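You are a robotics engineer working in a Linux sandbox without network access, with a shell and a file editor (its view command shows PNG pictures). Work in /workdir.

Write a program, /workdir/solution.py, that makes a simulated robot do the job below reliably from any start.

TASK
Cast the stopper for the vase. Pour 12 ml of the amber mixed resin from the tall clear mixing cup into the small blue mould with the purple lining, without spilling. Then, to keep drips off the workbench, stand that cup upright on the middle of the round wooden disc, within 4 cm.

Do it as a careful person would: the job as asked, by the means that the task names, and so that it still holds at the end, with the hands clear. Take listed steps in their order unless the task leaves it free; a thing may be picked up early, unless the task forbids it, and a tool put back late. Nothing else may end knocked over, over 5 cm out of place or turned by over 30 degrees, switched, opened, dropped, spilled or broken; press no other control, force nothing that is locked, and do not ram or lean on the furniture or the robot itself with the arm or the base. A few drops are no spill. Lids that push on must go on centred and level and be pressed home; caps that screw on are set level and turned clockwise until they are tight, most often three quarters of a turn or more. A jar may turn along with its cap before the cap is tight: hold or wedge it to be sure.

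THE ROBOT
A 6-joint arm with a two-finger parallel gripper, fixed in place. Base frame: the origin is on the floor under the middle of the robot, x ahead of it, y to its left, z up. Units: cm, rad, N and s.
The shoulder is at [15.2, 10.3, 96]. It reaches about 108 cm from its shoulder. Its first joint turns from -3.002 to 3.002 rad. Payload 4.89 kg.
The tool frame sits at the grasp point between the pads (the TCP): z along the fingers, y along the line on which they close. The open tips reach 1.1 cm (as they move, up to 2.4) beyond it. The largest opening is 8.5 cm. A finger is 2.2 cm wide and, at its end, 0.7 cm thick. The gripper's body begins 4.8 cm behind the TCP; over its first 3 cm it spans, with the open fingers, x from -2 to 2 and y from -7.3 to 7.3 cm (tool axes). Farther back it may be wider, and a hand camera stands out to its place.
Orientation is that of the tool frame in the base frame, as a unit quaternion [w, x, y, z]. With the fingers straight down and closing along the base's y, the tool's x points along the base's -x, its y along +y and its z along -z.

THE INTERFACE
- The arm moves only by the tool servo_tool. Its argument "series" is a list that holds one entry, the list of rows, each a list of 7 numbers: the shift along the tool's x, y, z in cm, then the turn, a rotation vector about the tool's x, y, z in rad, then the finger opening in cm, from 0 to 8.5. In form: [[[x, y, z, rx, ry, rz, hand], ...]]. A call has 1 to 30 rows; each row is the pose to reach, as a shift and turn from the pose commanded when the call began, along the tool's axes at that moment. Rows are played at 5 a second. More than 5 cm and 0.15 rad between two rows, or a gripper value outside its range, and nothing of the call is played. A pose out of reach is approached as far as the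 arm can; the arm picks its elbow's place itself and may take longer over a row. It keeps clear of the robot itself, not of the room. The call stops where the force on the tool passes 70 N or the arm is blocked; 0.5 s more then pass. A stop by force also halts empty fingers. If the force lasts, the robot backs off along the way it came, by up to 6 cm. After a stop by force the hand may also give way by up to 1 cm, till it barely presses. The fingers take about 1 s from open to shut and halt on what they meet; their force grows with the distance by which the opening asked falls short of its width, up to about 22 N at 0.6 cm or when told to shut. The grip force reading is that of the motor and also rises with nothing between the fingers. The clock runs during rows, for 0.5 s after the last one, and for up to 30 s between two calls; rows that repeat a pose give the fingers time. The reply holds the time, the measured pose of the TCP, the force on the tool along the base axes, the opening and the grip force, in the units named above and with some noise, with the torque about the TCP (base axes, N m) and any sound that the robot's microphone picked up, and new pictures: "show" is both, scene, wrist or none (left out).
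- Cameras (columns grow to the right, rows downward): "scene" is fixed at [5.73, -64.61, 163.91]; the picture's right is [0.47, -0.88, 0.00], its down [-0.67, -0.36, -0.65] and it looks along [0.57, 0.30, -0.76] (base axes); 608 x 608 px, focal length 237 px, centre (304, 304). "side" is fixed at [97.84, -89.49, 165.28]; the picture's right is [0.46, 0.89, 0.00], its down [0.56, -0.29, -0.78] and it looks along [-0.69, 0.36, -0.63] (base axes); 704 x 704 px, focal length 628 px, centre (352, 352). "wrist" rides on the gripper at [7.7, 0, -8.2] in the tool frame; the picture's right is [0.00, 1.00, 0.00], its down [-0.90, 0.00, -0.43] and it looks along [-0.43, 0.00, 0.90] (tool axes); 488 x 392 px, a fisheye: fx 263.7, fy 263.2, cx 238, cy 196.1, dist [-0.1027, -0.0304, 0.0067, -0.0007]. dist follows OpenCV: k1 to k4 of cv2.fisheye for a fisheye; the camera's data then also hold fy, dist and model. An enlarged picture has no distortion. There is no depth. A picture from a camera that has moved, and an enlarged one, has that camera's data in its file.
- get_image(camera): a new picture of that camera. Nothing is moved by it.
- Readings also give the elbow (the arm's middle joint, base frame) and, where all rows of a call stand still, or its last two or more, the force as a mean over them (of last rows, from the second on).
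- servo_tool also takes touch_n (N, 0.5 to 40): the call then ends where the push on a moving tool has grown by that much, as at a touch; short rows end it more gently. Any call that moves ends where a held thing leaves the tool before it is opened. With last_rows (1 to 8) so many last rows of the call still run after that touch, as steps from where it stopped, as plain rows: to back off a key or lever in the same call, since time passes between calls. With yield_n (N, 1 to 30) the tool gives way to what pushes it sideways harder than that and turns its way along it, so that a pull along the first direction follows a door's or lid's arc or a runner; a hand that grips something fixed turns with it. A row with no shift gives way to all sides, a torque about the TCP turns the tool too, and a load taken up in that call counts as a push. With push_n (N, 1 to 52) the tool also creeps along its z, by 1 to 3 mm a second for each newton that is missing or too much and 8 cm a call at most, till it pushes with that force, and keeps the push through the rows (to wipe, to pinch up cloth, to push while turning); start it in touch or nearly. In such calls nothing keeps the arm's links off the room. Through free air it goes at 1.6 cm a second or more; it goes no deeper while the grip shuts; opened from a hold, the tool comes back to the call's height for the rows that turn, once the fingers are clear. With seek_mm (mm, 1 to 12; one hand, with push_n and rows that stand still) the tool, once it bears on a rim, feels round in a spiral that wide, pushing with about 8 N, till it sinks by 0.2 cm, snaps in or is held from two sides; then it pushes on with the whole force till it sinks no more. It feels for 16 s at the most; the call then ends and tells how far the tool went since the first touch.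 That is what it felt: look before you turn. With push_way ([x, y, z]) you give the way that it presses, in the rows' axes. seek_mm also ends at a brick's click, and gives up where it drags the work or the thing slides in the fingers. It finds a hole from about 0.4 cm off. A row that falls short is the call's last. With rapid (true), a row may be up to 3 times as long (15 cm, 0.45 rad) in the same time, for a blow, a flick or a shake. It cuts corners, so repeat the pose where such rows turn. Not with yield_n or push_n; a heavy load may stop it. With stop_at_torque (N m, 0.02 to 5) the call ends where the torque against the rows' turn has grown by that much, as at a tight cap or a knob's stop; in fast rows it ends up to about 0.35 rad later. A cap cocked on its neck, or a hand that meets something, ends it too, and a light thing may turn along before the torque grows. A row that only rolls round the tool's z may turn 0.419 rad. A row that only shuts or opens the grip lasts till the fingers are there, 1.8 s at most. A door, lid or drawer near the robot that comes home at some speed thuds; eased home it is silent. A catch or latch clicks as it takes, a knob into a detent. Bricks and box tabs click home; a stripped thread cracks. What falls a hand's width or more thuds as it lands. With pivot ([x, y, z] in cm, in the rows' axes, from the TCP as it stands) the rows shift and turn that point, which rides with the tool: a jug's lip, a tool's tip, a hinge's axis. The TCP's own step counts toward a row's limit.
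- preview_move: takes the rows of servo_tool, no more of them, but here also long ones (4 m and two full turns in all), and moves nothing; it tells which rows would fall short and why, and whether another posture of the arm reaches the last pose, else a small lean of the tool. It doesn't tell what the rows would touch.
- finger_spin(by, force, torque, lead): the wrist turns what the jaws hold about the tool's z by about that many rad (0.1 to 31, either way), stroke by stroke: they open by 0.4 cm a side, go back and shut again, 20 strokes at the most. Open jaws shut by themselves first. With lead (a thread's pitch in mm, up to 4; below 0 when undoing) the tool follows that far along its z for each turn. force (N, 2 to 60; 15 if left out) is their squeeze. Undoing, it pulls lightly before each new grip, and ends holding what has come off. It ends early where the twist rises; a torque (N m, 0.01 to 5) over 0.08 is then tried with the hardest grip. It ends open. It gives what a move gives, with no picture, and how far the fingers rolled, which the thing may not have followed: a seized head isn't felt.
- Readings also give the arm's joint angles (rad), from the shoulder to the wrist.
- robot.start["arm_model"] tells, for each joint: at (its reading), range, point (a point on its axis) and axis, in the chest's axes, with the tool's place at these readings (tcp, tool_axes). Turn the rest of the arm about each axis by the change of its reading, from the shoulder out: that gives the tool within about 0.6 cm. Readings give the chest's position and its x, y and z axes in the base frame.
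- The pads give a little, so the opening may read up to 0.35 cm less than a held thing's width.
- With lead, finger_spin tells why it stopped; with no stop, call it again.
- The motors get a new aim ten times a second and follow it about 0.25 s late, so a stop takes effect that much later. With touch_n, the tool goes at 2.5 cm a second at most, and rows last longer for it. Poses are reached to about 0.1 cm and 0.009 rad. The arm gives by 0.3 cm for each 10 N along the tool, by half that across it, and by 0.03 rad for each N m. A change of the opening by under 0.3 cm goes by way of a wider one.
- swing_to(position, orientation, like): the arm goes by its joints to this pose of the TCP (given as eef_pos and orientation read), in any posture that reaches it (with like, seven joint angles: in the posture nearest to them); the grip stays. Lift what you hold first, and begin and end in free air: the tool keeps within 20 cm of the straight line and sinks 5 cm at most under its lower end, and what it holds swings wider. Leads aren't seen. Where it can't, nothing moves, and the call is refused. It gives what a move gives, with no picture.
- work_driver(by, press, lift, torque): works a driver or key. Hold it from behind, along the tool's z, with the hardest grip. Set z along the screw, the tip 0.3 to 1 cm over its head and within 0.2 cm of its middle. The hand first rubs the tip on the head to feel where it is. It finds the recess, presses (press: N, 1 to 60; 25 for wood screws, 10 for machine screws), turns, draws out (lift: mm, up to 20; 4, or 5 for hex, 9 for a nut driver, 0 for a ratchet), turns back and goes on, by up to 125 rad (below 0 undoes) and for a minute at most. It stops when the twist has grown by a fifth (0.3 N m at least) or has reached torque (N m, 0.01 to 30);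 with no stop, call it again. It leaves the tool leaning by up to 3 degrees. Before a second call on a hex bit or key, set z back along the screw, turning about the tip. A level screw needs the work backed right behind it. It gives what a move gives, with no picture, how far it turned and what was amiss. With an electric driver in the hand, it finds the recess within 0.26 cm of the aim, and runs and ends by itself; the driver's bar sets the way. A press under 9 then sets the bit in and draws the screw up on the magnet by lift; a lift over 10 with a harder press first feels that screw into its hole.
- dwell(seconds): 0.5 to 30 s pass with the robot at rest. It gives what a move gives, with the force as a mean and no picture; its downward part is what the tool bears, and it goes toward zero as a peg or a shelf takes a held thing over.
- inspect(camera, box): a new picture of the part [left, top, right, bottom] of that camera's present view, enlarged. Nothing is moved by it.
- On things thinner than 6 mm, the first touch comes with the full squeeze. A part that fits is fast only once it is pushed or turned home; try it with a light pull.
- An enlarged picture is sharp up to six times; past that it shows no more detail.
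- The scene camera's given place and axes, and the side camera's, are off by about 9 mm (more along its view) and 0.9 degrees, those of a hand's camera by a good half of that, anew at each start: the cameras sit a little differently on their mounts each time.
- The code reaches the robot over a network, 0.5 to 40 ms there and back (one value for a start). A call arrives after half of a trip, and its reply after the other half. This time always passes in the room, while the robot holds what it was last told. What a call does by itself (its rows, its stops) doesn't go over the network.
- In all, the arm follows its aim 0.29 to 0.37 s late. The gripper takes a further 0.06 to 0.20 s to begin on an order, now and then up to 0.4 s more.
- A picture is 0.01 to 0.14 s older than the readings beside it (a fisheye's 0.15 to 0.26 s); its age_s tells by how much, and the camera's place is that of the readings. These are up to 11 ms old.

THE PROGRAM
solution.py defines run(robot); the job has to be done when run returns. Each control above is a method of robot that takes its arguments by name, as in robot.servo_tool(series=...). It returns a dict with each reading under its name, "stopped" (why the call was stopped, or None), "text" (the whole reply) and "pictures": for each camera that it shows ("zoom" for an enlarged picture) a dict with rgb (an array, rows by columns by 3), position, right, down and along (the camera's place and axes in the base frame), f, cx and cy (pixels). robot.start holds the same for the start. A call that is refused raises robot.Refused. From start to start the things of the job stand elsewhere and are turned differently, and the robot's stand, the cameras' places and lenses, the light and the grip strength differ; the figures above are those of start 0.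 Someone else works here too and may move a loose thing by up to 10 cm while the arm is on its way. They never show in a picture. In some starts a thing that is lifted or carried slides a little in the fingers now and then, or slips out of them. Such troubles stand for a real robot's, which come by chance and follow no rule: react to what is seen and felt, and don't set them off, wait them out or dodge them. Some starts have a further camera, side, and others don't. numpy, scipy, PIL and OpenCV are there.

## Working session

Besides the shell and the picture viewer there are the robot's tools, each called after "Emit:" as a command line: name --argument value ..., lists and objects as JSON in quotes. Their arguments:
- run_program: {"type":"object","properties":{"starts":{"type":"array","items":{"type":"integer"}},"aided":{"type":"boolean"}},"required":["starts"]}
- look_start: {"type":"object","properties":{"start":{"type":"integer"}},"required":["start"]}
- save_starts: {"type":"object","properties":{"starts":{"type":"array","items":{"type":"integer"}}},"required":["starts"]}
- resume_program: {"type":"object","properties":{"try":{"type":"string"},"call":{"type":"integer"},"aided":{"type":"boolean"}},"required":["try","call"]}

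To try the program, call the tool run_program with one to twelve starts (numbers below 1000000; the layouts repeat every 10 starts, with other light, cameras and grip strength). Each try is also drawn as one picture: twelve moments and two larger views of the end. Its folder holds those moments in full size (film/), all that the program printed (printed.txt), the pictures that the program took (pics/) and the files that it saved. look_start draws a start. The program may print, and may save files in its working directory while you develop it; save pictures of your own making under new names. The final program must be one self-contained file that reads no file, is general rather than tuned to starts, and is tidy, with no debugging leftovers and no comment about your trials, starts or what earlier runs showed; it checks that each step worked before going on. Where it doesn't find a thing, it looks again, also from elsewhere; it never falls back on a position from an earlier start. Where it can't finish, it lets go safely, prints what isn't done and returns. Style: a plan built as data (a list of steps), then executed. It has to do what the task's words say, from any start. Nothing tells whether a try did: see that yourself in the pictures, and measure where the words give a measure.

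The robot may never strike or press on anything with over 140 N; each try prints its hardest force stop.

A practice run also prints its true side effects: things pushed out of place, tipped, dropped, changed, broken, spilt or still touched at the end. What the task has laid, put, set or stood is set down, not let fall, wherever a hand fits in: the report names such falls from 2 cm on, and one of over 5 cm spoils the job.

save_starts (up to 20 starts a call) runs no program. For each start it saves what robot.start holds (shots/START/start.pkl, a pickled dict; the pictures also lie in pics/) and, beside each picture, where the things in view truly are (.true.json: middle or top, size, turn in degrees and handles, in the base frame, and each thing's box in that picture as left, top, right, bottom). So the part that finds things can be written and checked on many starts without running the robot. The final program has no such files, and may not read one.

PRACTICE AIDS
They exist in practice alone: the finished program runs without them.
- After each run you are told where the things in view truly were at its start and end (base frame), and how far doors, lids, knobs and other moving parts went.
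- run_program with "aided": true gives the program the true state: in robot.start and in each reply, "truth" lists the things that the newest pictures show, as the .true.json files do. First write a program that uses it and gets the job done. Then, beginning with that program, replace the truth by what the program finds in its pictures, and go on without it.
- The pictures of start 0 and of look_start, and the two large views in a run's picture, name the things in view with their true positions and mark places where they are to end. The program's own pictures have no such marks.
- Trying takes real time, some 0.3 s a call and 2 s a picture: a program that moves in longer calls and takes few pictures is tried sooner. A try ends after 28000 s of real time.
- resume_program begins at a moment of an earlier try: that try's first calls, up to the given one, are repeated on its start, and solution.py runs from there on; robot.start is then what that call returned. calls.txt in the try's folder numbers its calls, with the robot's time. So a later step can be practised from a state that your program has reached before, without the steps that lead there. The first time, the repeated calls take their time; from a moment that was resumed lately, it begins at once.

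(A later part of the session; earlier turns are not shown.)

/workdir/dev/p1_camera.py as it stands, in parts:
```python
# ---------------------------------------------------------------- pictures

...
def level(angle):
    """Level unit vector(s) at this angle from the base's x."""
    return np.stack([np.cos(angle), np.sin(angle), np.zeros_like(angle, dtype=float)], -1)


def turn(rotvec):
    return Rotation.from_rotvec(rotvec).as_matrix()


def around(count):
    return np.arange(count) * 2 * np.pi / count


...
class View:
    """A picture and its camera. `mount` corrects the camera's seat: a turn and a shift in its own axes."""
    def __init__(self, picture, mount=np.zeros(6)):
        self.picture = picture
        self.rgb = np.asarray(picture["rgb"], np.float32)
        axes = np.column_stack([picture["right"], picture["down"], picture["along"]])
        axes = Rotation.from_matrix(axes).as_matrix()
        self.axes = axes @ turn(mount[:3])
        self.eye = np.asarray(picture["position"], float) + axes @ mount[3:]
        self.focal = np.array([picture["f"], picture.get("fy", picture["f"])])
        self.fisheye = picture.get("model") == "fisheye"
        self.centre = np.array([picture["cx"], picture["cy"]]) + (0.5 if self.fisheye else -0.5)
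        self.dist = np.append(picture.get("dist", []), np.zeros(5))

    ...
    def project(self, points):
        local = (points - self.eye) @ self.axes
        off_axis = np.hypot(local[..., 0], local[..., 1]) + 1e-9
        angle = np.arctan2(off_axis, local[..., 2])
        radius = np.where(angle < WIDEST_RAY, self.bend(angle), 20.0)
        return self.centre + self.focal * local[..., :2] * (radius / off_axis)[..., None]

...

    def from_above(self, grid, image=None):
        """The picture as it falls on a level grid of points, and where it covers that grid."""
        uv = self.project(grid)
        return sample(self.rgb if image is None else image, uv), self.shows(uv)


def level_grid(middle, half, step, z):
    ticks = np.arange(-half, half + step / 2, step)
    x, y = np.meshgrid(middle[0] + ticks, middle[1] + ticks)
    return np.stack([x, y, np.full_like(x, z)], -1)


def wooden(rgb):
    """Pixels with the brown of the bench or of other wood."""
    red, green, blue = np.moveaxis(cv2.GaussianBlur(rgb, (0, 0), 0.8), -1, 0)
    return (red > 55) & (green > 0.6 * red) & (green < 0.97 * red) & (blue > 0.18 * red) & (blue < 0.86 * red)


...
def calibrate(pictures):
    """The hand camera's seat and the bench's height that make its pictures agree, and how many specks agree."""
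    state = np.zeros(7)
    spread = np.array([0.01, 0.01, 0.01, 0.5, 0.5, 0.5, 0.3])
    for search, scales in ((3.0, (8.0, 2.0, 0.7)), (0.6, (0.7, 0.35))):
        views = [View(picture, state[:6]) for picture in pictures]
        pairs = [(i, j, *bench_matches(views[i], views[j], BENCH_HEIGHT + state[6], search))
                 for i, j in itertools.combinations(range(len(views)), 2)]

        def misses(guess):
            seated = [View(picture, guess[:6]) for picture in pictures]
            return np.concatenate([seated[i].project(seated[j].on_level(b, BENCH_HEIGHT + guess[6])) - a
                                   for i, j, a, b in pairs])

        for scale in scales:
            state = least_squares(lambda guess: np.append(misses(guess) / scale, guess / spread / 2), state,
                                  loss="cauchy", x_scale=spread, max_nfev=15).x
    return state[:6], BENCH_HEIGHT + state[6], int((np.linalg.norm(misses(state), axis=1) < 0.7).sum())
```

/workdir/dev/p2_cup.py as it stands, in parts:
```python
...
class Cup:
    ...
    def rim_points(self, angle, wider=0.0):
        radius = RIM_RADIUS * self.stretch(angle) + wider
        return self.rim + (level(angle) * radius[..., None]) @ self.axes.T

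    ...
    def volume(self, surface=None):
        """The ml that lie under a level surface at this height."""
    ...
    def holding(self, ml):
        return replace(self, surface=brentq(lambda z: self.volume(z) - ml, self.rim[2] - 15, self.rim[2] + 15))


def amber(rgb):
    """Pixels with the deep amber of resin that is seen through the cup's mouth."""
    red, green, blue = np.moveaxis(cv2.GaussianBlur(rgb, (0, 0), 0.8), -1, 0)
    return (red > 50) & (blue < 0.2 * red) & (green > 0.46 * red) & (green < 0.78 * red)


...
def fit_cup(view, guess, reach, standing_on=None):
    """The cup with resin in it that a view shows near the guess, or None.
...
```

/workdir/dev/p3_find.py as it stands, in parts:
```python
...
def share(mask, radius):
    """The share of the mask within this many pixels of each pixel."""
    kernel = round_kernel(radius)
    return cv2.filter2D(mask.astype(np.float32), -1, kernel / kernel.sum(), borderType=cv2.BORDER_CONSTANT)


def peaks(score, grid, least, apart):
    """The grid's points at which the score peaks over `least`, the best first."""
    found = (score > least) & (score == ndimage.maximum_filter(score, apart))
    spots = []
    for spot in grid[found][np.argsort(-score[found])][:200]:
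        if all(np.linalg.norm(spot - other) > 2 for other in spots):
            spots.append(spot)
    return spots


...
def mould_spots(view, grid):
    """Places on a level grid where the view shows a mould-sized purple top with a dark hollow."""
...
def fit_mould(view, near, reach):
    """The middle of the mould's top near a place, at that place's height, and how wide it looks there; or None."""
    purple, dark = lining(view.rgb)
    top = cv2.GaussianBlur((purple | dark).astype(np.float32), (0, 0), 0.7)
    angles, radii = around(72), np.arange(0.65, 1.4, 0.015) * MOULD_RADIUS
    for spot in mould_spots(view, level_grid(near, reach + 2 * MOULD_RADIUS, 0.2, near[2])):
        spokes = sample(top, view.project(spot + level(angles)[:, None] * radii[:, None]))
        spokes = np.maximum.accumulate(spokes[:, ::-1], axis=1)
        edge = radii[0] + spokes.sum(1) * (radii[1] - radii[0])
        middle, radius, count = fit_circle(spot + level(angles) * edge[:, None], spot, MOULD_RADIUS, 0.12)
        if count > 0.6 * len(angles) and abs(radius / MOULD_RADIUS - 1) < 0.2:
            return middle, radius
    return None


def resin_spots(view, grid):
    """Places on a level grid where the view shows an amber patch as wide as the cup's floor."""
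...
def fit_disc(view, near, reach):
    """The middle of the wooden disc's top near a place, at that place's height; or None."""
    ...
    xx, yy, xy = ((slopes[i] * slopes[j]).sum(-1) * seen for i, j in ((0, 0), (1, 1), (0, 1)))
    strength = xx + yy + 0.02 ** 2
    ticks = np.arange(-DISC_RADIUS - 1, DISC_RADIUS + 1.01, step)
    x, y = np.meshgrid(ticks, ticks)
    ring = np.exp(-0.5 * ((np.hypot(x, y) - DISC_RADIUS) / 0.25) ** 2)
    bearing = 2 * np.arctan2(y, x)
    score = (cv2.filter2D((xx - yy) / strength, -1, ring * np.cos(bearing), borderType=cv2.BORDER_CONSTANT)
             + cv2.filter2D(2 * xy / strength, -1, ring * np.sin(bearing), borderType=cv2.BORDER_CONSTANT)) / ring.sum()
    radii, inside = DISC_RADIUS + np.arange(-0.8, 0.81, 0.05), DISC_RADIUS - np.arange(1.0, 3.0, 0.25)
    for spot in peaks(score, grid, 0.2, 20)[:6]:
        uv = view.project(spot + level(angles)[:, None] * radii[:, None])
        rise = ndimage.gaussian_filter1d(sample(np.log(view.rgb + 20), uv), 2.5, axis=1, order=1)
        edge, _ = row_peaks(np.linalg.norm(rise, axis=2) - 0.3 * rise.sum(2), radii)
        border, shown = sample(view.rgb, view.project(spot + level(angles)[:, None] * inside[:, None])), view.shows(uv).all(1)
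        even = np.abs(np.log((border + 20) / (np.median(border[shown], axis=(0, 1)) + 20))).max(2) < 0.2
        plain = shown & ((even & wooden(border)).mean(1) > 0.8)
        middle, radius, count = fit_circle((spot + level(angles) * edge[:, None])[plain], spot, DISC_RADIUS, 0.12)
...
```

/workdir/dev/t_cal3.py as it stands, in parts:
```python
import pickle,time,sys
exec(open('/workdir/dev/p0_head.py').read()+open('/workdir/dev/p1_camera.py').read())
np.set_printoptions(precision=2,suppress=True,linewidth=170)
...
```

View /workdir/pics/a.png

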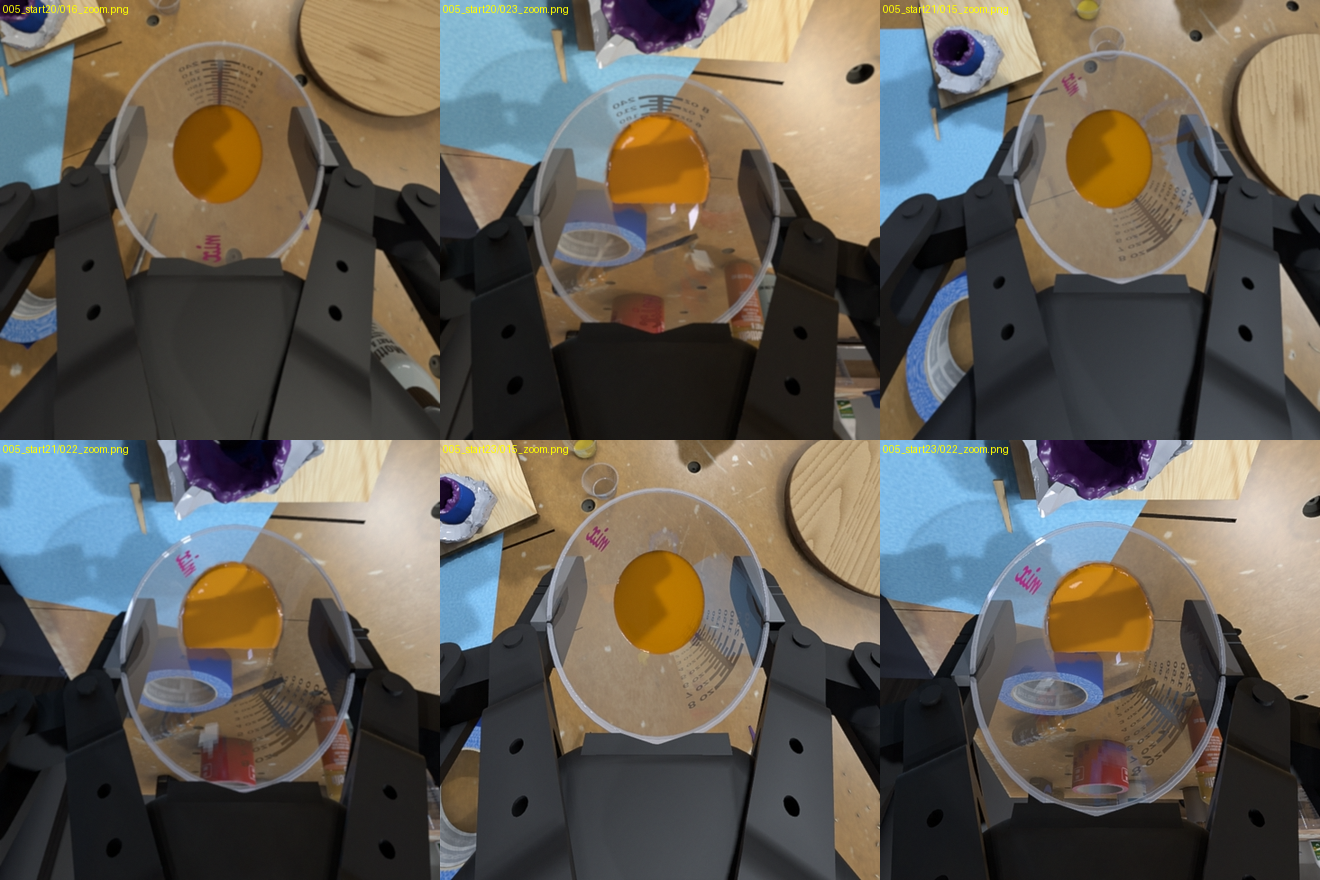

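```bash
cd /workdir && cat > dev/p0_head.py <<'E'
"""Casts the stopper: pours 12 ml of resin from the mixing cup into the mould, then stands the cup on the disc.

The cup is held at a slant, so that the hand's camera looks along its axis. The outlines of its rim and of the
resin then give the cup's seat in the fingers and the ml that it holds, and the pour is steered by those.
Lengths are in cm and angles in rad; places are in the base frame unless said otherwise.
"""
import itertools
from dataclasses import dataclass, replace
from typing import Callable

import cv2
import numpy as np
from scipy import ndimage
from scipy.optimize import brentq, least_squares
from scipy.spatial.transform import Rotation

UP = np.array([0.0, 0.0, 1.0])
DEGREE = np.pi / 180

# The job
DOSE = 12.0
DOSE_SLACK = 0.6
OFF_MIDDLE = 2.5

# The things
BENCH_HEIGHT = 90.0
RIM_RADIUS = 3.65
RIM_HEIGHT = 9.42
MOUTH_RADIUS = 3.58
CUP_TAPER = 0.095
CUP_DEPTH = 9.25
OVAL_SHARE = 0.0
RESIN_HEIGHT = 1.4
MOULD_RADIUS = 2.4
MOULD_HEIGHT = 5.0
DISC_RADIUS = 11.0
DISC_HEIGHT = 1.8

# The grip and the moves
OPEN = 8.5
GRIP_OPENING = 6.45
GRIP_DEPTH = 2.8
GRIP_PITCH = 45 * DEGREE
LEAST_SQUEEZE = 0.25
CARRY_HEIGHT = 15.0
REACH = 112.0

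# The pictures
WIDEST_RAY = 1.3
RIM_SAMPLES = 120
DEBUG = {}


class Trouble(Exception):
    """A step did not work."""


E
python3 - <<'E'
s=open('/workdir/dev/p1_camera.py').read().lstrip('\n')
s=s.replace("0.5, 0.5, 0.5, 0.3])","0.5, 0.5, 0.5, 0.05])")
s=s.replace('''def around(count):''','''def apart(first, second):
    """The level distance between two places."""
    return float(np.linalg.norm((first - second)[:2]))


def at_height(place, z):
    return np.array([place[0], place[1], z])


def around(count):''')
s=s.replace('''    def from_above(self''','''    def box_around(self, points):
        """The box in this picture whose enlargement just holds these points."""
        local = (points - self.eye) @ self.axes
        (left, top), (right, bottom) = (bound(local[:, :2] / local[:, 2:], axis=0) for bound in (np.min, np.max))
        corners = np.array([[left, top, 1], [right, top, 1], [left, bottom, 1], [right, bottom, 1]])
        u, v = np.clip(self.project(self.eye + corners @ self.axes.T), 0, self.rgb.shape[1::-1]).T
        return [int(u[::2].max()), int(v[:2].max()), int(u[1::2].min()), int(v[2:].min())]

    def from_above(self''')
open('/workdir/dev/p1_camera.py','w').write(s.rstrip('\n')+'\n\n\n')
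s=open('/workdir/dev/p3_find.py').read()
s=s.replace("def peaks(score, grid, least, apart):","def peaks(score, grid, least, window):").replace("maximum_filter(score, apart)","maximum_filter(score, window)").replace("np.linalg.norm(spot - other) > 2","apart(spot, other) > 2")
s=s.replace("np.arange(1.0, 3.0, 0.25)","np.arange(0.9, 2.2, 0.15)")
s=s.replace("        edge = radii[0] + spokes.sum(1) * (radii[1] - radii[0])\n","        blur = 1.7 * np.linalg.norm(spot - view.eye) / view.focal[0]\n        edge = radii[0] + spokes.sum(1) * (radii[1] - radii[0]) + blur\n")
open('/workdir/dev/p3_find.py','w').write(s)
E
cat > dev/p4_arm.py <<'E'
# ---------------------------------------------------------------- the arm

def cup_axes(heading, tilt=0.0):
    """The axes of a cup that is tipped toward a heading."""
    return turn(UP * heading) @ turn([0, tilt, 0])


def tool_axes(heading, pitch):
    """The axes of a tool that points toward a heading, `pitch` below level, and closes on a level line."""
    return cup_axes(heading, pitch) @ np.array([[0.0, 0, 1], [0, -1, 0], [1, 0, 0]])


class Arm:
    """Smooth moves in the base frame, made of rows for servo_tool."""

    def __init__(self, robot):
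        self.robot = robot
        self.opening = OPEN
        start = robot.start
        self.hub = np.add(start["chest position"], np.dot(start["arm_model"]["point"][0], start["chest axes"]))
        self.read(start)

    def read(self, reply):
        w, x, y, z = reply["orientation"]
        self.axes = Rotation.from_quat([x, y, z, w]).as_matrix()
        self.place = np.array(reply["eef_pos"], float)
        self.width = reply["width"]
        self.clock = reply["clock"]
        self.picture = reply["pictures"].get("wrist")

    @property
    def heading(self):
        return float(np.arctan2(self.axes[0, 1], -self.axes[1, 1]))

    def bearing(self, place):
        return float(np.arctan2(place[1] - self.hub[1], place[0] - self.hub[0]))

    def play(self, poses, rest=2, show="wrist", touch=None):
        """Goes through poses of the tool. Tells whether a touch ended the move; any other stop is trouble."""
        rows = [[*((place - self.place) @ self.axes).tolist(),
                 *Rotation.from_matrix(self.axes.T @ axes).as_rotvec().tolist(), float(self.opening)]
                for place, axes in poses]
        options = {"touch_n": touch} if touch else {}
        reply = self.robot.servo_tool(series=[rows + rows[-1:] * rest], show=show, **options)
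        self.read(reply)
        touched = bool(touch and reply["stopped"])
        if not touched and np.linalg.norm(self.place - poses[-1][0]) > 1.0:
            raise Trouble(reply["stopped"] or "the arm fell short of its aim")
        return touched

    def glide(self, pose_at, pace, turn_pace, show="wrist", **options):
        """Follows pose_at(0) to pose_at(1), easing in and out, at up to these cm and rad for each row."""
        probes = [pose_at(t) for t in np.linspace(0, 1, 11)]
        rows = 15 * max(max(np.linalg.norm(b[0] - a[0]) / pace,
                            Rotation.from_matrix(a[1].T @ b[1]).magnitude() / turn_pace)
                        for a, b in zip(probes, probes[1:])) + 1
        legs = int(np.ceil(rows / 28))
        ramp = np.linspace(0, 1, int(np.ceil(rows / legs)) + 1)[1:]
        return any(self.play([pose_at((leg + t) / legs) for t in ramp ** 2 * (3 - 2 * ramp)],
                             show=show if leg == legs - 1 else "none", **options) for leg in range(legs))

    def move(self, place, axes=None, pivot=np.zeros(3), pace=2.0, turn_pace=0.08, **options):
        """Takes the pivot, a point in the tool's frame, straight to a place while the tool turns to these axes."""
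        first_place, first_axes = self.place + self.axes @ pivot, self.axes
        twist = np.zeros(3) if axes is None else Rotation.from_matrix(axes @ first_axes.T).as_rotvec()

        def pose_at(t):
            now = turn(twist * t) @ first_axes
            return first_place + (place - first_place) * t - now @ pivot, now

        return self.glide(pose_at, pace, turn_pace, **options)

    def travel(self, place, heading, pitch, pace=4.0, turn_pace=0.13):
        """Goes round the arm's first joint to a pose, which keeps the wrist within its range on a long way."""
        def polar(place, heading, pitch):
            bearing = self.bearing(place)
            swing = (heading - bearing + 0.2) % (2 * np.pi) - 0.2
            return np.array([bearing, apart(place, self.hub), place[2], swing, pitch])

        fingers = self.axes[:, 2]
        first = polar(self.place, self.heading, np.arctan2(-fingers[2], fingers @ level(self.heading)))
        last = polar(place, heading, pitch)
        roll = Rotation.from_matrix(tool_axes(self.heading, first[4]).T @ self.axes).as_rotvec()

        def pose_at(t):
            bearing, radius, z, swing, pitch = first + (last - first) * t
            return (at_height(self.hub + radius * level(bearing), z),
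                    tool_axes(bearing + swing, pitch) @ turn(roll * (1 - t)))

        self.glide(pose_at, pace, turn_pace)

    def rise_to(self, z, **options):
        if self.place[2] < z - 0.5:
            self.move(at_height(self.place, z), **options)

    def pause(self, seconds, show="wrist"):
        self.play([(self.place, self.axes)], rest=int(5 * seconds), show=show)

    def set_fingers(self, opening, show="none"):
        self.opening = opening
        self.pause(0.4, show)


E
cat > dev/p5_job.py <<'E'
# ---------------------------------------------------------------- the job

class Job:
    """What is known of the things, and the steps that work on them."""

    def __init__(self, robot):
        self.robot, self.arm = robot, Arm(robot)
        camera = robot.start["pictures"]["wrist"]
        self.eye = (camera["position"] - self.arm.place) @ self.arm.axes
        self.mount, self.bench, self.pictures = np.zeros(6), BENCH_HEIGHT, []
        self.cup = self.mould = self.disc = None
        self.amber_spots, self.mould_sights = [], []
        self.held = None
        self.full = self.left = None

    # ------------------------------------------------------------ looking

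    def view(self):
        """What the hand's camera shows from where the arm stands."""
        return View(self.arm.picture or self.robot.get_image(camera="wrist")["pictures"]["wrist"], self.mount)

    def close_up(self, points):
        box = self.view().box_around(points)
        return View(self.robot.inspect(camera="wrist", box=box)["pictures"]["zoom"], self.mount)

    def easy_heading(self, place):
        """A heading with which the tool can reach a place and tip forward there."""
        return self.arm.bearing(place) + np.interp(apart(place, self.arm.hub), [70, 90], [50, 25]) * DEGREE

    def look_from(self, place, height, pitch, swing=0.0):
        """Takes the hand's camera to this height over the bench at a place, and looks."""
        heading = self.easy_heading(place) + swing * np.interp(apart(place, self.arm.hub), [70, 85], [1, 0])
        spot = at_height(place, self.bench + height) - tool_axes(heading, pitch) @ self.eye
        self.arm.rise_to(min(spot[2], self.bench + 19), show="none")
        self.arm.travel(spot, heading, pitch)
        self.pictures.append(self.arm.picture)
        return self.view()

    def spots_in(self, view):
        """The places at which a view shows the mould, the disc and anything amber."""
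        def grid(height):
            return level_grid(self.arm.hub, REACH, 0.35, self.bench + height)

        disc = fit_disc(view, at_height(self.arm.hub, self.bench + DISC_HEIGHT), REACH)
        return (mould_spots(view, grid(MOULD_HEIGHT))[:1], [] if disc is None else [disc],
                resin_spots(view, grid(RESIN_HEIGHT))[:3])

    def lookouts(self):
        """Places over the bench to look from, those nearest to where the fixed cameras show the things first."""
        views = [View(picture) for picture in self.robot.start["pictures"].values()]
        grid = level_grid(self.arm.hub, REACH, 1.0, self.bench)
        bench = np.any([wooden(top) & seen for top, seen in (view.from_above(grid) for view in views)], axis=0)
        radius = np.linalg.norm((grid - self.arm.hub)[..., :2], axis=2)
        places = grid[(share(bench, 10) > 0.5) & (radius > 42) & (radius < 62)]
        moulds, discs, _ = (sum(kind, []) for kind in zip(*map(self.spots_in, views)))
        middle = np.mean((moulds[:1] or [self.arm.place]) * 2 + discs[:1], axis=0)
        while len(places):
            best = places[np.linalg.norm((places - middle)[:, :2], axis=1).argmin()]
            yield best
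            places = places[np.linalg.norm(places - best, axis=1) > 24]

    def sight_mould(self, view, reach):
        """Adds what a view shows to the estimate of the mould's top. Tells whether it shows the mould."""
        found = fit_mould(view, self.mould, reach)
        if found is None:
            return False
        if apart(found[0], self.mould) > 0.8:
            self.mould_sights = []
        self.mould_sights.append((view.eye, *found))

        def misses(top):
            off = [(top[2] - self.bench - MOULD_HEIGHT) / 0.4]
            for eye, middle, radius in self.mould_sights:
                scale = (top[2] - eye[2]) / (middle[2] - eye[2])
                off += [*(eye + (middle - eye) * scale - top)[:2] / (0.007 * np.linalg.norm(middle - eye)),
                        (radius * scale - MOULD_RADIUS) / 0.06]
            return off

        self.mould = least_squares(misses, found[0]).x
        return True

    def support(self, place):
        """The height of what bears a cup that stands here."""
        return self.bench + DISC_HEIGHT * (apart(place, self.disc) < DISC_RADIUS)

    def standing_cup(self, view, near, reach):
        """The upright cup with resin in it that a view from above shows near a place, or None."""
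        for spot in resin_spots(view, level_grid(near, reach + 4, 0.25, self.support(near) + RESIN_HEIGHT))[:2]:
            guess = Cup(at_height(spot, self.support(spot) + RIM_HEIGHT), cup_axes(self.arm.heading), spot[2])
            cup = fit_cup(view, guess, 1.5, standing_on=self.support(spot))
            if cup:
                return cup
        return None

    def find_cup(self, spots):
        """Looks straight down on amber spots in turn, till one of them proves to be the cup."""
        tried = []
        while spots and len(tried) < 5:
            tried.append(spots[0])
            view = self.look_from(spots[0], 32, 80 * DEGREE, swing=65 * DEGREE)
            cup = self.standing_cup(view, spots[0], 12)
            if cup:
                self.cup = cup
                return
            nearby = resin_spots(view, level_grid(spots[0], 18, 0.3, self.bench + RESIN_HEIGHT))[:1]
            spots = [spot for spot in nearby + spots if all(apart(spot, other) > 3 for other in tried)]
        raise Trouble("no upright cup with resin in it is to be seen")

    def sharpen(self, **options):
        """Measures the cup anew in an enlarged picture."""
        view = self.close_up(self.cup.rim_points(around(24), wider=0.5))
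        self.cup = fit_cup(view, self.cup, 0.3, **options) or self.cup

    # ------------------------------------------------------------ the cup in the hand

    def note_seat(self):
        self.held = replace(self.cup, rim=(self.cup.rim - self.arm.place) @ self.arm.axes,
                            axes=self.arm.axes.T @ self.cup.axes)
        self.left = self.cup.volume()

    def watch_cup(self, closely=False):
        """Sees how the cup sits in the fingers now and what it holds, and takes up any slack in the grip."""
        arm = self.arm
        guess = replace(self.held, rim=arm.place + arm.axes @ self.held.rim, axes=arm.axes @ self.held.axes)
        self.cup = guess.holding(self.left)
        cup = fit_cup(self.view(), self.cup, 1.8)
        if cup is None:
            raise Trouble("the cup is not to be seen in the fingers")
        self.cup = cup
        if closely:
            self.sharpen()
        self.note_seat()
        if arm.width - arm.opening < LEAST_SQUEEZE and arm.opening > GRIP_OPENING - 1:
            arm.set_fingers(arm.opening - 0.31, show="wrist")
            self.watch_cup(closely)

    def move_lip(self, place, heading, tilt, **options):
        lip = self.held.rim_points(np.zeros(1))[0]
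        self.arm.move(place, cup_axes(heading, tilt) @ self.held.axes.T, lip, **options)

    def move_foot(self, place, heading, **options):
        return self.arm.move(place, cup_axes(heading) @ self.held.axes.T, self.held.foot, **options)

    def set_down(self, place):
        """Lowers the cup till it stands on a place just under it, lets go and lifts the hand off it."""
        touched = self.move_foot(place - 1.5 * UP, self.arm.heading, pace=0.3, touch=2.5, show="none")
        if not touched:
            raise Trouble("the cup's foot met nothing")
        self.let_go()

    def let_go(self):
        self.arm.set_fingers(OPEN)
        self.held = None
        self.arm.move(self.arm.place + 7 * UP)

    # ------------------------------------------------------------ the steps

    def survey(self):
        self.mould, self.disc, self.amber_spots, self.pictures = None, None, [], []
        for place in self.lookouts():
            moulds, discs, ambers = self.spots_in(self.look_from(place, 45, 65 * DEGREE, swing=-15 * DEGREE))
            self.mould, self.disc = (moulds + [self.mould])[0], (discs + [self.disc])[0]
            self.amber_spots = ambers + self.amber_spots
            if self.mould is not None and self.disc is not None and self.amber_spots:
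                return
        raise Trouble("the cup, the mould and the disc are not all to be seen")

    def look_closely(self):
        if not self.sight_mould(self.look_from(self.mould, 28, 75 * DEGREE, swing=40 * DEGREE), 14):
            raise Trouble("the mould is not where it seemed to be")
        self.find_cup(self.amber_spots)
        self.look_from(self.cup.rim, 30, GRIP_PITCH)
        mount, bench, agreeing = calibrate(self.pictures[:1] + self.pictures[-3:])
        if agreeing > 40:
            self.mount, self.bench, self.mould_sights = mount, bench, []

    def pick_up(self):
        arm = self.arm
        for height in (12.0, 5.5, 0.0):
            for _ in range(4):
                cup = self.standing_cup(self.view(), self.cup.rim, 12)
                if cup is None:
                    raise Trouble("the cup is no longer where it was")
                self.cup = cup
                grasp = cup.rim - GRIP_DEPTH * UP
                if apart(grasp, arm.place) < 0.4 and height < 12 or np.linalg.norm(grasp + height * UP - arm.place) < 1.5:
                    break
                if apart(grasp, arm.place) > 2:
                    arm.rise_to(grasp[2] + 12, show="none")
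                arm.move(at_height(grasp, arm.place[2]), tool_axes(self.easy_heading(grasp), GRIP_PITCH))
            if height == 0:
                self.sharpen(standing_on=self.support(grasp))
                arm.move(at_height(grasp, arm.place[2]), show="none")
            if height < 12 and arm.move(grasp + height * UP, tool_axes(arm.heading, GRIP_PITCH), touch=None if height else 4.0):
                raise Trouble("the fingers met something on their way round the cup")
        self.note_seat()
        arm.set_fingers(GRIP_OPENING, show="wrist")
        self.watch_cup()
        arm.move(arm.place + CARRY_HEIGHT * UP)
        self.watch_cup()

    def pour(self):
        pass

    def stand_on_disc(self):
        heading = self.easy_heading(self.disc)
        self.move_foot(at_height(self.disc - 20 * level(heading), self.bench + CARRY_HEIGHT), heading, pace=3)
        self.watch_cup()
        disc = fit_disc(self.view(), self.disc, 14)
        if disc is None:
            raise Trouble("the disc is not to be seen")
        self.disc = disc
        self.move_foot(at_height(self.disc, self.bench + CARRY_HEIGHT), heading, pace=3)
        self.watch_cup()
        self.move_foot(self.disc + 1.5 * UP, heading)
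        self.watch_cup()
        self.set_down(self.disc)

    def check(self):
        cup = self.standing_cup(self.view(), self.disc, 6)
        if cup is None:
            raise Trouble("the cup does not stand on the disc")
        self.cup = cup
        self.sharpen(standing_on=self.disc[2])
        self.arm.move(self.arm.place + 10 * UP)


E
cat > dev/hook.py <<'E'

import pickle
class Logged:
    def __init__(s, robot):
        s.r = robot; s.start = robot.start; s.Refused = robot.Refused; s.log = [('start', '', {}, robot.start)]; s.tag = ''
    def __getattr__(s, name):
        def call(**kw):
            o = getattr(s.r, name)(**kw); s.log.append((name, s.tag, kw, o)); return o
        return call
E
cat > dev/exp1.py <<'E'

def run(robot):
    R = Logged(robot); job = Job(R); arm = job.arm; F = open('log.txt', 'w'); cups = []
    def note(tag):
        c = job.cup; cups.append((tag, len(R.log) - 1, dict(c.__dict__)))
        print(tag, arm.clock, arm.width, np.round(c.rim, 2), round(c.tilt / DEGREE, 2), round(c.volume(), 2), round(c.oval, 4), 'head', round(c.surface - c.lip[2], 3) if c.tilt > .1 else '', file=F, flush=True)
    def side_views(tag):
        p, A = arm.place, arm.axes; c = job.cup; h = arm.heading
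        for back, up, pitch in ((0, 12, 45), (16, 12, 35), (16, 0, 35)):
            arm.move(c.rim - back * level(h) + (up - 2.5) * UP, tool_axes(h, pitch * DEGREE), pace=4, show='wrist' if back else 'none')
            if back:
                R.tag = tag + 'side'
                low = replace(c, rim=c.foot).rim_points(around(24), wider=0.1)
                job.close_up(np.vstack([low, c.rim_points(around(24), wider=0.5)])); note(tag + 'side')
                job.close_up(np.vstack([low, low + 2.5 * UP])); note(tag + 'foot')
        arm.move(arm.place + 12 * UP, pace=4, show='none'); arm.move(p, A, pace=4)
    try:
        job.survey(); job.look_closely(); print(job.mount, job.bench, job.mould, job.disc, file=F)
        job.cup = job.standing_cup(job.view(), job.cup.rim, 12); job.sharpen(standing_on=job.bench); note('pre')
        side_views('pre')
        job.pick_up(); job.watch_cup(True); note('t0')
        h = job.easy_heading(job.mould)
        job.move_lip(job.mould + 19.5 * UP - 6 * level(h), h, 0); job.watch_cup()
        for t, z in ((20, 14), (35, 10), (45, 8), (55, 6), (62, 4), (66, 2.6), (68, 2.1)):
            job.move_lip(job.mould + z * UP - 0.2 * level(h), h, t * DEGREE, rest=5)
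            job.sight_mould(job.view(), 12); job.watch_cup(True); note('t%d' % t); print(job.mould, file=F)
        full = job.left
        for k in range(60):
            if full - job.left > 10.5: break
            lip = job.held.rim_points(np.zeros(1))[0]
            arm.move(job.mould + 1.85 * UP - 0.2 * level(h), turn(level(h + np.pi / 2) * 0.35 * DEGREE) @ arm.axes, lip)
            job.watch_cup(True); note('pour')
            if job.cup.tilt > 79 * DEGREE: break
        for t, z in ((68, 2.1), (68, 2.1), (66, 2.6), (62, 4), (55, 6), (45, 8), (35, 10), (20, 14), (0, 19.5)):
            job.move_lip(job.mould + z * UP - 0.2 * level(h), h, t * DEGREE, rest=5)
            job.watch_cup(True); note('b%d' % t)
            if t in (62, 35): job.close_up(job.mould + 3 * level(around(12))); note('mould%d' % t)
        job.stand_on_disc(); job.check(); note('post')
        job.cup = job.standing_cup(job.view(), job.cup.rim, 12); job.sharpen(standing_on=job.disc[2]); note('post2')
        side_views('post')
    finally:
        pickle.dump(dict(log=R.log, cups=cups, mount=job.mount, bench=job.bench, mould=job.mould), open('log.pkl', 'wb'))
E
cat dev/p[0-5]_*.py dev/hook.py dev/exp1.py > solution.py && python3 -c "import solution"
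```

```text
(no output)
```

Emit:
run_program --starts '[20,23]' --aided true

```text
start 20: the program crashed; ended at 35 s after 9 calls; force stops 0; side effects: none; picture: runs/007_start20/film.png
truly, at the start (base frame, cm): mixing cup middle [24.9, -56.7, 94.7], turned 121.0 degrees; silicone mould middle [50.3, -39.8, 93.1], turned 0.0 degrees; round table top middle [31.2, -82.6, 90.9], turned 44.0 degrees; bottle cap middle [9.5, -57.4, 101.5], turned 40.0 degrees; bottle cap middle [5.6, -62.8, 101.5], turned 40.0 degrees; hardener bottle middle [9.5, -57.4, 96.0], turned 40.0 degrees; screwdriver middle [11.4, -39.9, 91.5], turned -40.0 degrees; masking tape middle [21.7, -37.0, 91.7], turned 10.0 degrees; resin bottle middle [5.6, -62.8, 96.0], turned 40.0 degrees; sheathing tape middle [-9.9, -44.8, 93.0], turned 58.0 degrees; putty scrap middle [15.0, -62.9, 90.1], turned 0.0 degrees; stirring stick middle [7.0, -77.0, 90.1], turned 0.0 degrees
truly, at the end (base frame, cm): mixing cup middle [24.9, -56.7, 94.7], turned 121.0 degrees; silicone mould middle [50.3, -39.8, 93.1], turned 0.0 degrees; round table top middle [31.2, -82.6, 90.9], turned 44.0 degrees; bottle cap middle [9.5, -57.4, 101.5], turned 40.0 degrees; hardener bottle middle [9.5, -57.4, 96.0], turned 40.0 degrees; bottle cap middle [5.6, -62.8, 101.5], turned 40.0 degrees; resin bottle middle [5.6, -62.8, 96.0], turned 40.0 degrees; putty scrap middle [15.0, -62.9, 90.1], turned 0.0 degrees; masking tape middle [21.7, -37.0, 91.7], turned 10.0 degrees; screwdriver middle [11.4, -39.9, 91.5], turned -40.0 degrees; stirring stick middle [7.0, -77.0, 90.1], turned 0.0 degrees; sheathing tape middle [-9.9, -44.8, 93.0], turned 58.0 degrees; measuring cup middle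 [46.4, -57.5, 91.6], turned 20.0 degrees; wood splint middle [43.4, -34.3, 90.2], turned 4.0 degrees; crumpled cling film middle [49.8, -39.8, 91.8]; measuring cup middle [53.2, -56.9, 91.6], turned 150.0 degrees
truly, parts that move: resin box lid turns from 0 (shut) to 170 (open) degrees: 36.5 at the start, 36.5 to 36.5 on the way, 36.5 at the end
Traceback (most recent call last):
  File "solution.py", line 863, in run
    side_views('pre')
    ~~~~~~~~~~^^^^^^^
  File "solution.py", line 853, in side_views
    arm.move(c.rim - back * level(h) + (up - 2.5) * UP, tool_axes(h, pitch * DEGREE), pace=4, show='wrist' if back else 'none')
    ~~~~~~~~^^^^^^^^^^^^^^^^^^^^^^^^^^^^^^^^^^^^^^^^^^^^^^^^^^^^^^^^^^^^^^^^^^^^^^^^^^^^^^^^^^^^^^^^^^^^^^^^^^^^^^^^^^^^^^^^^^^
  File "solution.py", line 575, in move
    return self.glide(pose_at, pace, turn_pace, **options)
           ~~~~~~~~~~^^^^^^^^^^^^^^^^^^^^^^^^^^^^^^^^^^^^^
  File "solution.py", line 563, in glide
    return any(self.play([pose_at((leg + t) / legs) for t in ramp ** 2 * (3 - 2 * ramp)],
  File "solution.py", line 563, in <genexpr>
    return any(self.play([pose_at((leg + t) / legs) for t in ramp ** 2 * (3 - 2 * ramp)],
               ~~~~~~~~~^^^^^^^^^^^^^^^^^^^^^^^^^^^^^^^^^^^^^^^^^^^^^^^^^^^^^^^^^^^^^^^^^
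  File "solution.py", line 552, in play
    raise Trouble(reply["stopped"] or "the arm fell short of its aim")
<run_path>.Trouble: the arm fell short of its aim

start 23: the program crashed; ended at 35 s after 9 calls; force stops 0; side effects: none; picture: runs/007_start23/film.png
truly, at the start (base frame, cm): mixing cup middle [25.5, -59.0, 94.7], turned -7.0 degrees; silicone mould middle [45.3, -39.8, 93.1], turned 0.0 degrees; round table top middle [25.7, -88.4, 90.9], turned 123.0 degrees; paper towel middle [39.6, -30.6, 89.6], its own corners [[23.3, -38.5, 90.0], [48.6, -46.2, 90.0], [55.9, -22.3, 89.9], [30.8, -19.3, 82.8]], 95% lying open; wood splint middle [38.4, -34.3, 90.2], turned 4.0 degrees; crumpled cling film middle [44.8, -39.8, 91.8]; plywood offcut middle [49.1, -41.5, 90.6], turned 4.0 degrees; resin box lid middle [72.9, -42.4, 104.2], turned to 36.5 degrees (shut 0.0, open 170.0); taped dowel middle [63.2, -36.2, 90.3], turned -97.0 degrees
truly, at the end (base frame, cm): mixing cup middle [25.5, -59.0, 94.7], turned -7.0 degrees; silicone mould middle [45.3, -39.8, 93.1], turned 0.0 degrees; round table top middle [25.7, -88.4, 90.9], turned 123.0 degrees; bottle cap middle [4.5, -57.4, 101.5], turned 40.0 degrees; hardener bottle middle [4.5, -57.4, 96.0], turned 40.0 degrees; bottle cap middle [0.6, -62.8, 101.5], turned 40.0 degrees; putty scrap middle [10.0, -62.9, 90.1], turned 0.0 degrees; resin bottle middle [0.6, -62.8, 96.0], turned 40.0 degrees; masking tape middle [16.7, -37.0, 91.7], turned 10.0 degrees; screwdriver middle [6.4, -39.9, 91.5], turned -40.0 degrees; measuring cup middle [41.4, -57.5, 91.6], turned 20.0 degrees; stirring stick middle [2.0, -77.0, 90.1], turned 0.0 degrees; wood splint middle [38.4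, -34.3, 90.2], turned 4.0 degrees; sheathing tape middle [-14.9, -44.8, 93.0], turned 58.0 degrees; measuring cup middle [48.2, -56.9, 91.6], turned 150.0 degrees; crumpled cling film middle [44.8, -39.8, 91.8]
truly, parts that move: resin box lid turns from 0 (shut) to 170 (open) degrees: 36.5 at the start, 36.5 to 36.5 on the way, 36.5 at the end
Traceback (most recent call last):
  File "solution.py", line 863, in run
    side_views('pre')
    ~~~~~~~~~~^^^^^^^
  File "solution.py", line 853, in side_views
    arm.move(c.rim - back * level(h) + (up - 2.5) * UP, tool_axes(h, pitch * DEGREE), pace=4, show='wrist' if back else 'none')
    ~~~~~~~~^^^^^^^^^^^^^^^^^^^^^^^^^^^^^^^^^^^^^^^^^^^^^^^^^^^^^^^^^^^^^^^^^^^^^^^^^^^^^^^^^^^^^^^^^^^^^^^^^^^^^^^^^^^^^^^^^^^
  File "solution.py", line 575, in move
    return self.glide(pose_at, pace, turn_pace, **options)
           ~~~~~~~~~~^^^^^^^^^^^^^^^^^^^^^^^^^^^^^^^^^^^^^
  File "solution.py", line 563, in glide
    return any(self.play([pose_at((leg + t) / legs) for t in ramp ** 2 * (3 - 2 * ramp)],
  File "solution.py", line 563, in <genexpr>
    return any(self.play([pose_at((leg + t) / legs) for t in ramp ** 2 * (3 - 2 * ramp)],
               ~~~~~~~~~^^^^^^^^^^^^^^^^^^^^^^^^^^^^^^^^^^^^^^^^^^^^^^^^^^^^^^^^^^^^^^^^^
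  File "solution.py", line 552, in play
    raise Trouble(reply["stopped"] or "the arm fell short of its aim")
<run_path>.Trouble: the arm fell short of its aim
```

```bash
cd /workdir && cat runs/007_start2?/log.txt; cat > dev/calls.py <<'E'
import pickle,sys,numpy as np
D=pickle.load(open(sys.argv[1]+'/log.pkl','rb'))
for i,(n,tag,kw,o) in enumerate(D['log']):
    if len(sys.argv)>2 and i<int(sys.argv[2]): continue
    print(i,n[:6],len(kw.get('series',[[]])[0]),o.get('clock'),o.get('eef_pos'),o.get('width'),o.get('finger_force'),np.round(o.get('joint angles',[]),2).tolist(),(o.get('stopped') or '')[:70],o.get('sound',''))
print({k:v for k,v in o.items() if k not in('pictures','truth')})
E
python3 dev/calls.py runs/007_start20; wc -l solution.py
```

```text
[-0.00806189  0.00604557 -0.00652468  0.12054798  0.02009743 -0.56122599] 89.92044786193662 [ 50.37561919 -39.57262629  94.84320017] [ 31.89423769 -81.69789562  91.8       ]
pre 28.1 8.52 [ 24.83 -56.8   99.65] 0.27 36.33 -0.0 head 
[-0.00136965  0.00239693  0.00155808  0.20060207 -0.23885364  0.11048137] 89.9067811600985 [ 45.08805685 -39.77735692  94.97318767] [ 25.85709328 -87.96149277  91.8       ]
pre 28.2 8.51 [ 25.36 -59.1   99.43] 0.19 38.09 0.0001 head 
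0 start 0 0.0 [12.17, -44.63, 120.87] 8.52 0.0 [-1.74, -0.13, 0.0, 1.52, 1.39, 1.57, -1.74]  
1 servo_ 23 7.8 [24.03, -48.86, 122.68] 8.52 0.2 [-1.5, 0.18, 0.0, 1.12, 1.09, 1.52, 0.24]  
2 servo_ 23 13.1 [37.7, -49.81, 124.37] 8.52 0.1 [-1.39, 0.02, 0.0, 1.41, 1.66, 1.2, 2.15]  
3 servo_ 18 18.1 [47.41, -43.86, 108.16] 8.52 0.1 [-1.14, 0.26, 0.0, 1.43, 1.58, 1.33, 1.15]  
4 servo_ 4 19.7 [47.41, -43.84, 109.02] 8.52 0.1 [-1.14, 0.26, 0.0, 1.41, 1.56, 1.33, 1.15]  
5 servo_ 15 23.4 [21.18, -59.32, 112.68] 8.52 0.0 [-1.59, 0.3, 0.0, 1.23, 1.42, 1.45, 0.76]  
6 servo_ 19 28.1 [25.28, -56.54, 108.96] 8.52 0.0 [-1.77, 0.05, 0.0, 1.89, 2.11, 0.8, 1.81]  
7 inspec 0 None None None None []  
8 servo_ 4 33.5 [24.86, -56.79, 109.13] 8.52 0.0 [-1.78, 0.05, 0.0, 1.88, 2.1, 0.8, 1.8]  
9 servo_ 10 35.2 [16.59, -53.5, 109.1] 8.52 0.0 [-2.0, -0.04, 0.0, 1.96, 1.85, 0.69, 1.48]  
{'stopped': None, 'text': "clock: 35.2\neef_pos: [16.59, -53.5, 109.1]\norientation: [0.08, 0.887, -0.172, 0.421]\ncontact_force: [-0.5, 0.5, 0.0]\nmoment: [0.02, 0.0, 0.0]\nwidth: 8.52\nfinger_force: 0.0\njoint angles: [-2.005, -0.04, 0.0, 1.958, 1.85, 0.686, 1.485]\nelbow: [7.29, 1.04, 138.26]\nout of reach, approached as far as the arm can: row 5 (row 5: the arm would meet the robot's body; short by 2.1 cm and 0.017 rad)\njoints allow a turn about the tool's z of: [1.571, -4.538]\nchest position: [-0.01, 0.0, 96.01]\nchest axes: [[1.0, 0.0, 0.0], [0.0, 1.0, 0.0], [0.0, 0.0, 1.0]]", 'clock': 35.2, 'eef_pos': [16.59, -53.5, 109.1], 'orientation': [0.08, 0.887, -0.172, 0.421], 'contact_force': [-0.5, 0.5, 0.0], 'moment': [0.02, 0.0, 0.0], 'width': 8.52, 'finger_force': 0.0, 'joint angles': [-2.005, -0.04, 0.0, 1.958, 1.85, 0.686, 1.485], 'elbow': [7.29, 1.04, 138.26], 'out of reach, approached as far as the arm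 can': "row 5 (row 5: the arm would meet the robot's body; short by 2.1 cm and 0.017 rad)", "joints allow a turn about the tool's z of": [1.571, -4.538], 'chest position': [-0.01, 0.0, 96.01], 'chest axes': [[1.0, 0.0, 0.0], [0.0, 1.0, 0.0], [0.0, 0.0, 1.0]]}
885 solution.py
```

```bash
cd /workdir && cat > dev/exp2.py <<'E'

def run(robot):
    job = Job(robot); arm = job.arm; F = open('log.txt', 'w')
    job.survey()
    b = arm.bearing(arm.place)
    def rows(poses): return [[*((p - arm.place) @ arm.axes).tolist(), *Rotation.from_matrix(arm.axes.T @ A).as_rotvec().tolist(), 6.5] for p, A in poses]
    seen = set()
    for name, z, pitches in (('grasp', 96.7, (45,)), ('pour', 100, (45, 70, 95, 125))):
        print(name, file=F)
        for r in (38, 44, 50, 56, 64, 74, 84, 94, 102):
            out = []
            for psi in range(0, 140, 10):
                p = at_height(arm.hub + r * level(b), z); h = b + psi * DEGREE
                zs = np.linspace(15, 0, len(pitches))
                o = robot.preview_move(series=[rows([(p + dz * UP, tool_axes(h, a * DEGREE)) for dz, a in zip(zs, pitches)] + [(p, tool_axes(h, pitches[-1] * DEGREE))])])
                w = o.get('would fall short'); k = '..' if not w else w[4] + ('B' if 'body' in w else 'J' if 'joint' in w else 'R')
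                if k[1] not in seen: seen.add(k[1]); print(o, file=F)
                out.append(k)
            print('%4d' % r, *out, file=F, flush=True)
E
cat dev/p[0-5]_*.py dev/exp2.py > solution.py
```

```text
(no output)
```

Emit:
run_program --starts '[20]' --aided true

```text
start 20: the program ran to its end; ended at 20 s after 254 calls; force stops 0; side effects: none; picture: runs/008_start20/film.png
truly, at the start (base frame, cm): mixing cup middle [24.9, -56.7, 94.7], turned 121.0 degrees; silicone mould middle [50.3, -39.8, 93.1], turned 0.0 degrees; round table top middle [31.2, -82.6, 90.9], turned 44.0 degrees; bottle cap middle [9.5, -57.4, 101.5], turned 40.0 degrees; bottle cap middle [5.6, -62.8, 101.5], turned 40.0 degrees; hardener bottle middle [9.5, -57.4, 96.0], turned 40.0 degrees; screwdriver middle [11.4, -39.9, 91.5], turned -40.0 degrees; masking tape middle [21.7, -37.0, 91.7], turned 10.0 degrees; resin bottle middle [5.6, -62.8, 96.0], turned 40.0 degrees; sheathing tape middle [-9.9, -44.8, 93.0], turned 58.0 degrees; putty scrap middle [15.0, -62.9, 90.1], turned 0.0 degrees; stirring stick middle [7.0, -77.0, 90.1], turned 0.0 degrees
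truly, at the end (base frame, cm): mixing cup middle [24.9, -56.7, 94.7], turned 121.0 degrees; silicone mould middle [50.3, -39.8, 93.1], turned 0.0 degrees; round table top middle [31.2, -82.6, 90.9], turned 44.0 degrees; measuring cup middle [46.4, -57.5, 91.6], turned 20.0 degrees; crumpled cling film middle [49.8, -39.8, 91.8]; bottle cap middle [9.5, -57.4, 101.5], turned 40.0 degrees; measuring cup middle [53.2, -56.9, 91.6], turned 150.0 degrees; wood splint middle [43.4, -34.3, 90.2], turned 4.0 degrees; plywood offcut middle [54.1, -41.5, 90.6], turned 4.0 degrees; masking tape middle [21.7, -37.0, 91.7], turned 10.0 degrees; putty plug middle [54.4, -77.1, 100.7], turned 0.0 degrees; paper towel middle [44.6, -30.6, 89.6], its own corners [[28.3, -38.5, 90.0], [53.6, -46.2, 90.0], [60.9, -22.3, 89.9], [35.8, -19.3, 82.8]], 95% lying open; hardener bottle middle [9.5, -57.4, 96.0], turned 40.0 degrees; bottle cap middle [5.6, -62.8, 101.5], turned 40.0 degrees; putty scrap middle [15.0, -62.9, 90.1], turned 0.0 degrees; vase middle [54.4, -77.1, 96.0], turned 0.0 degrees
```

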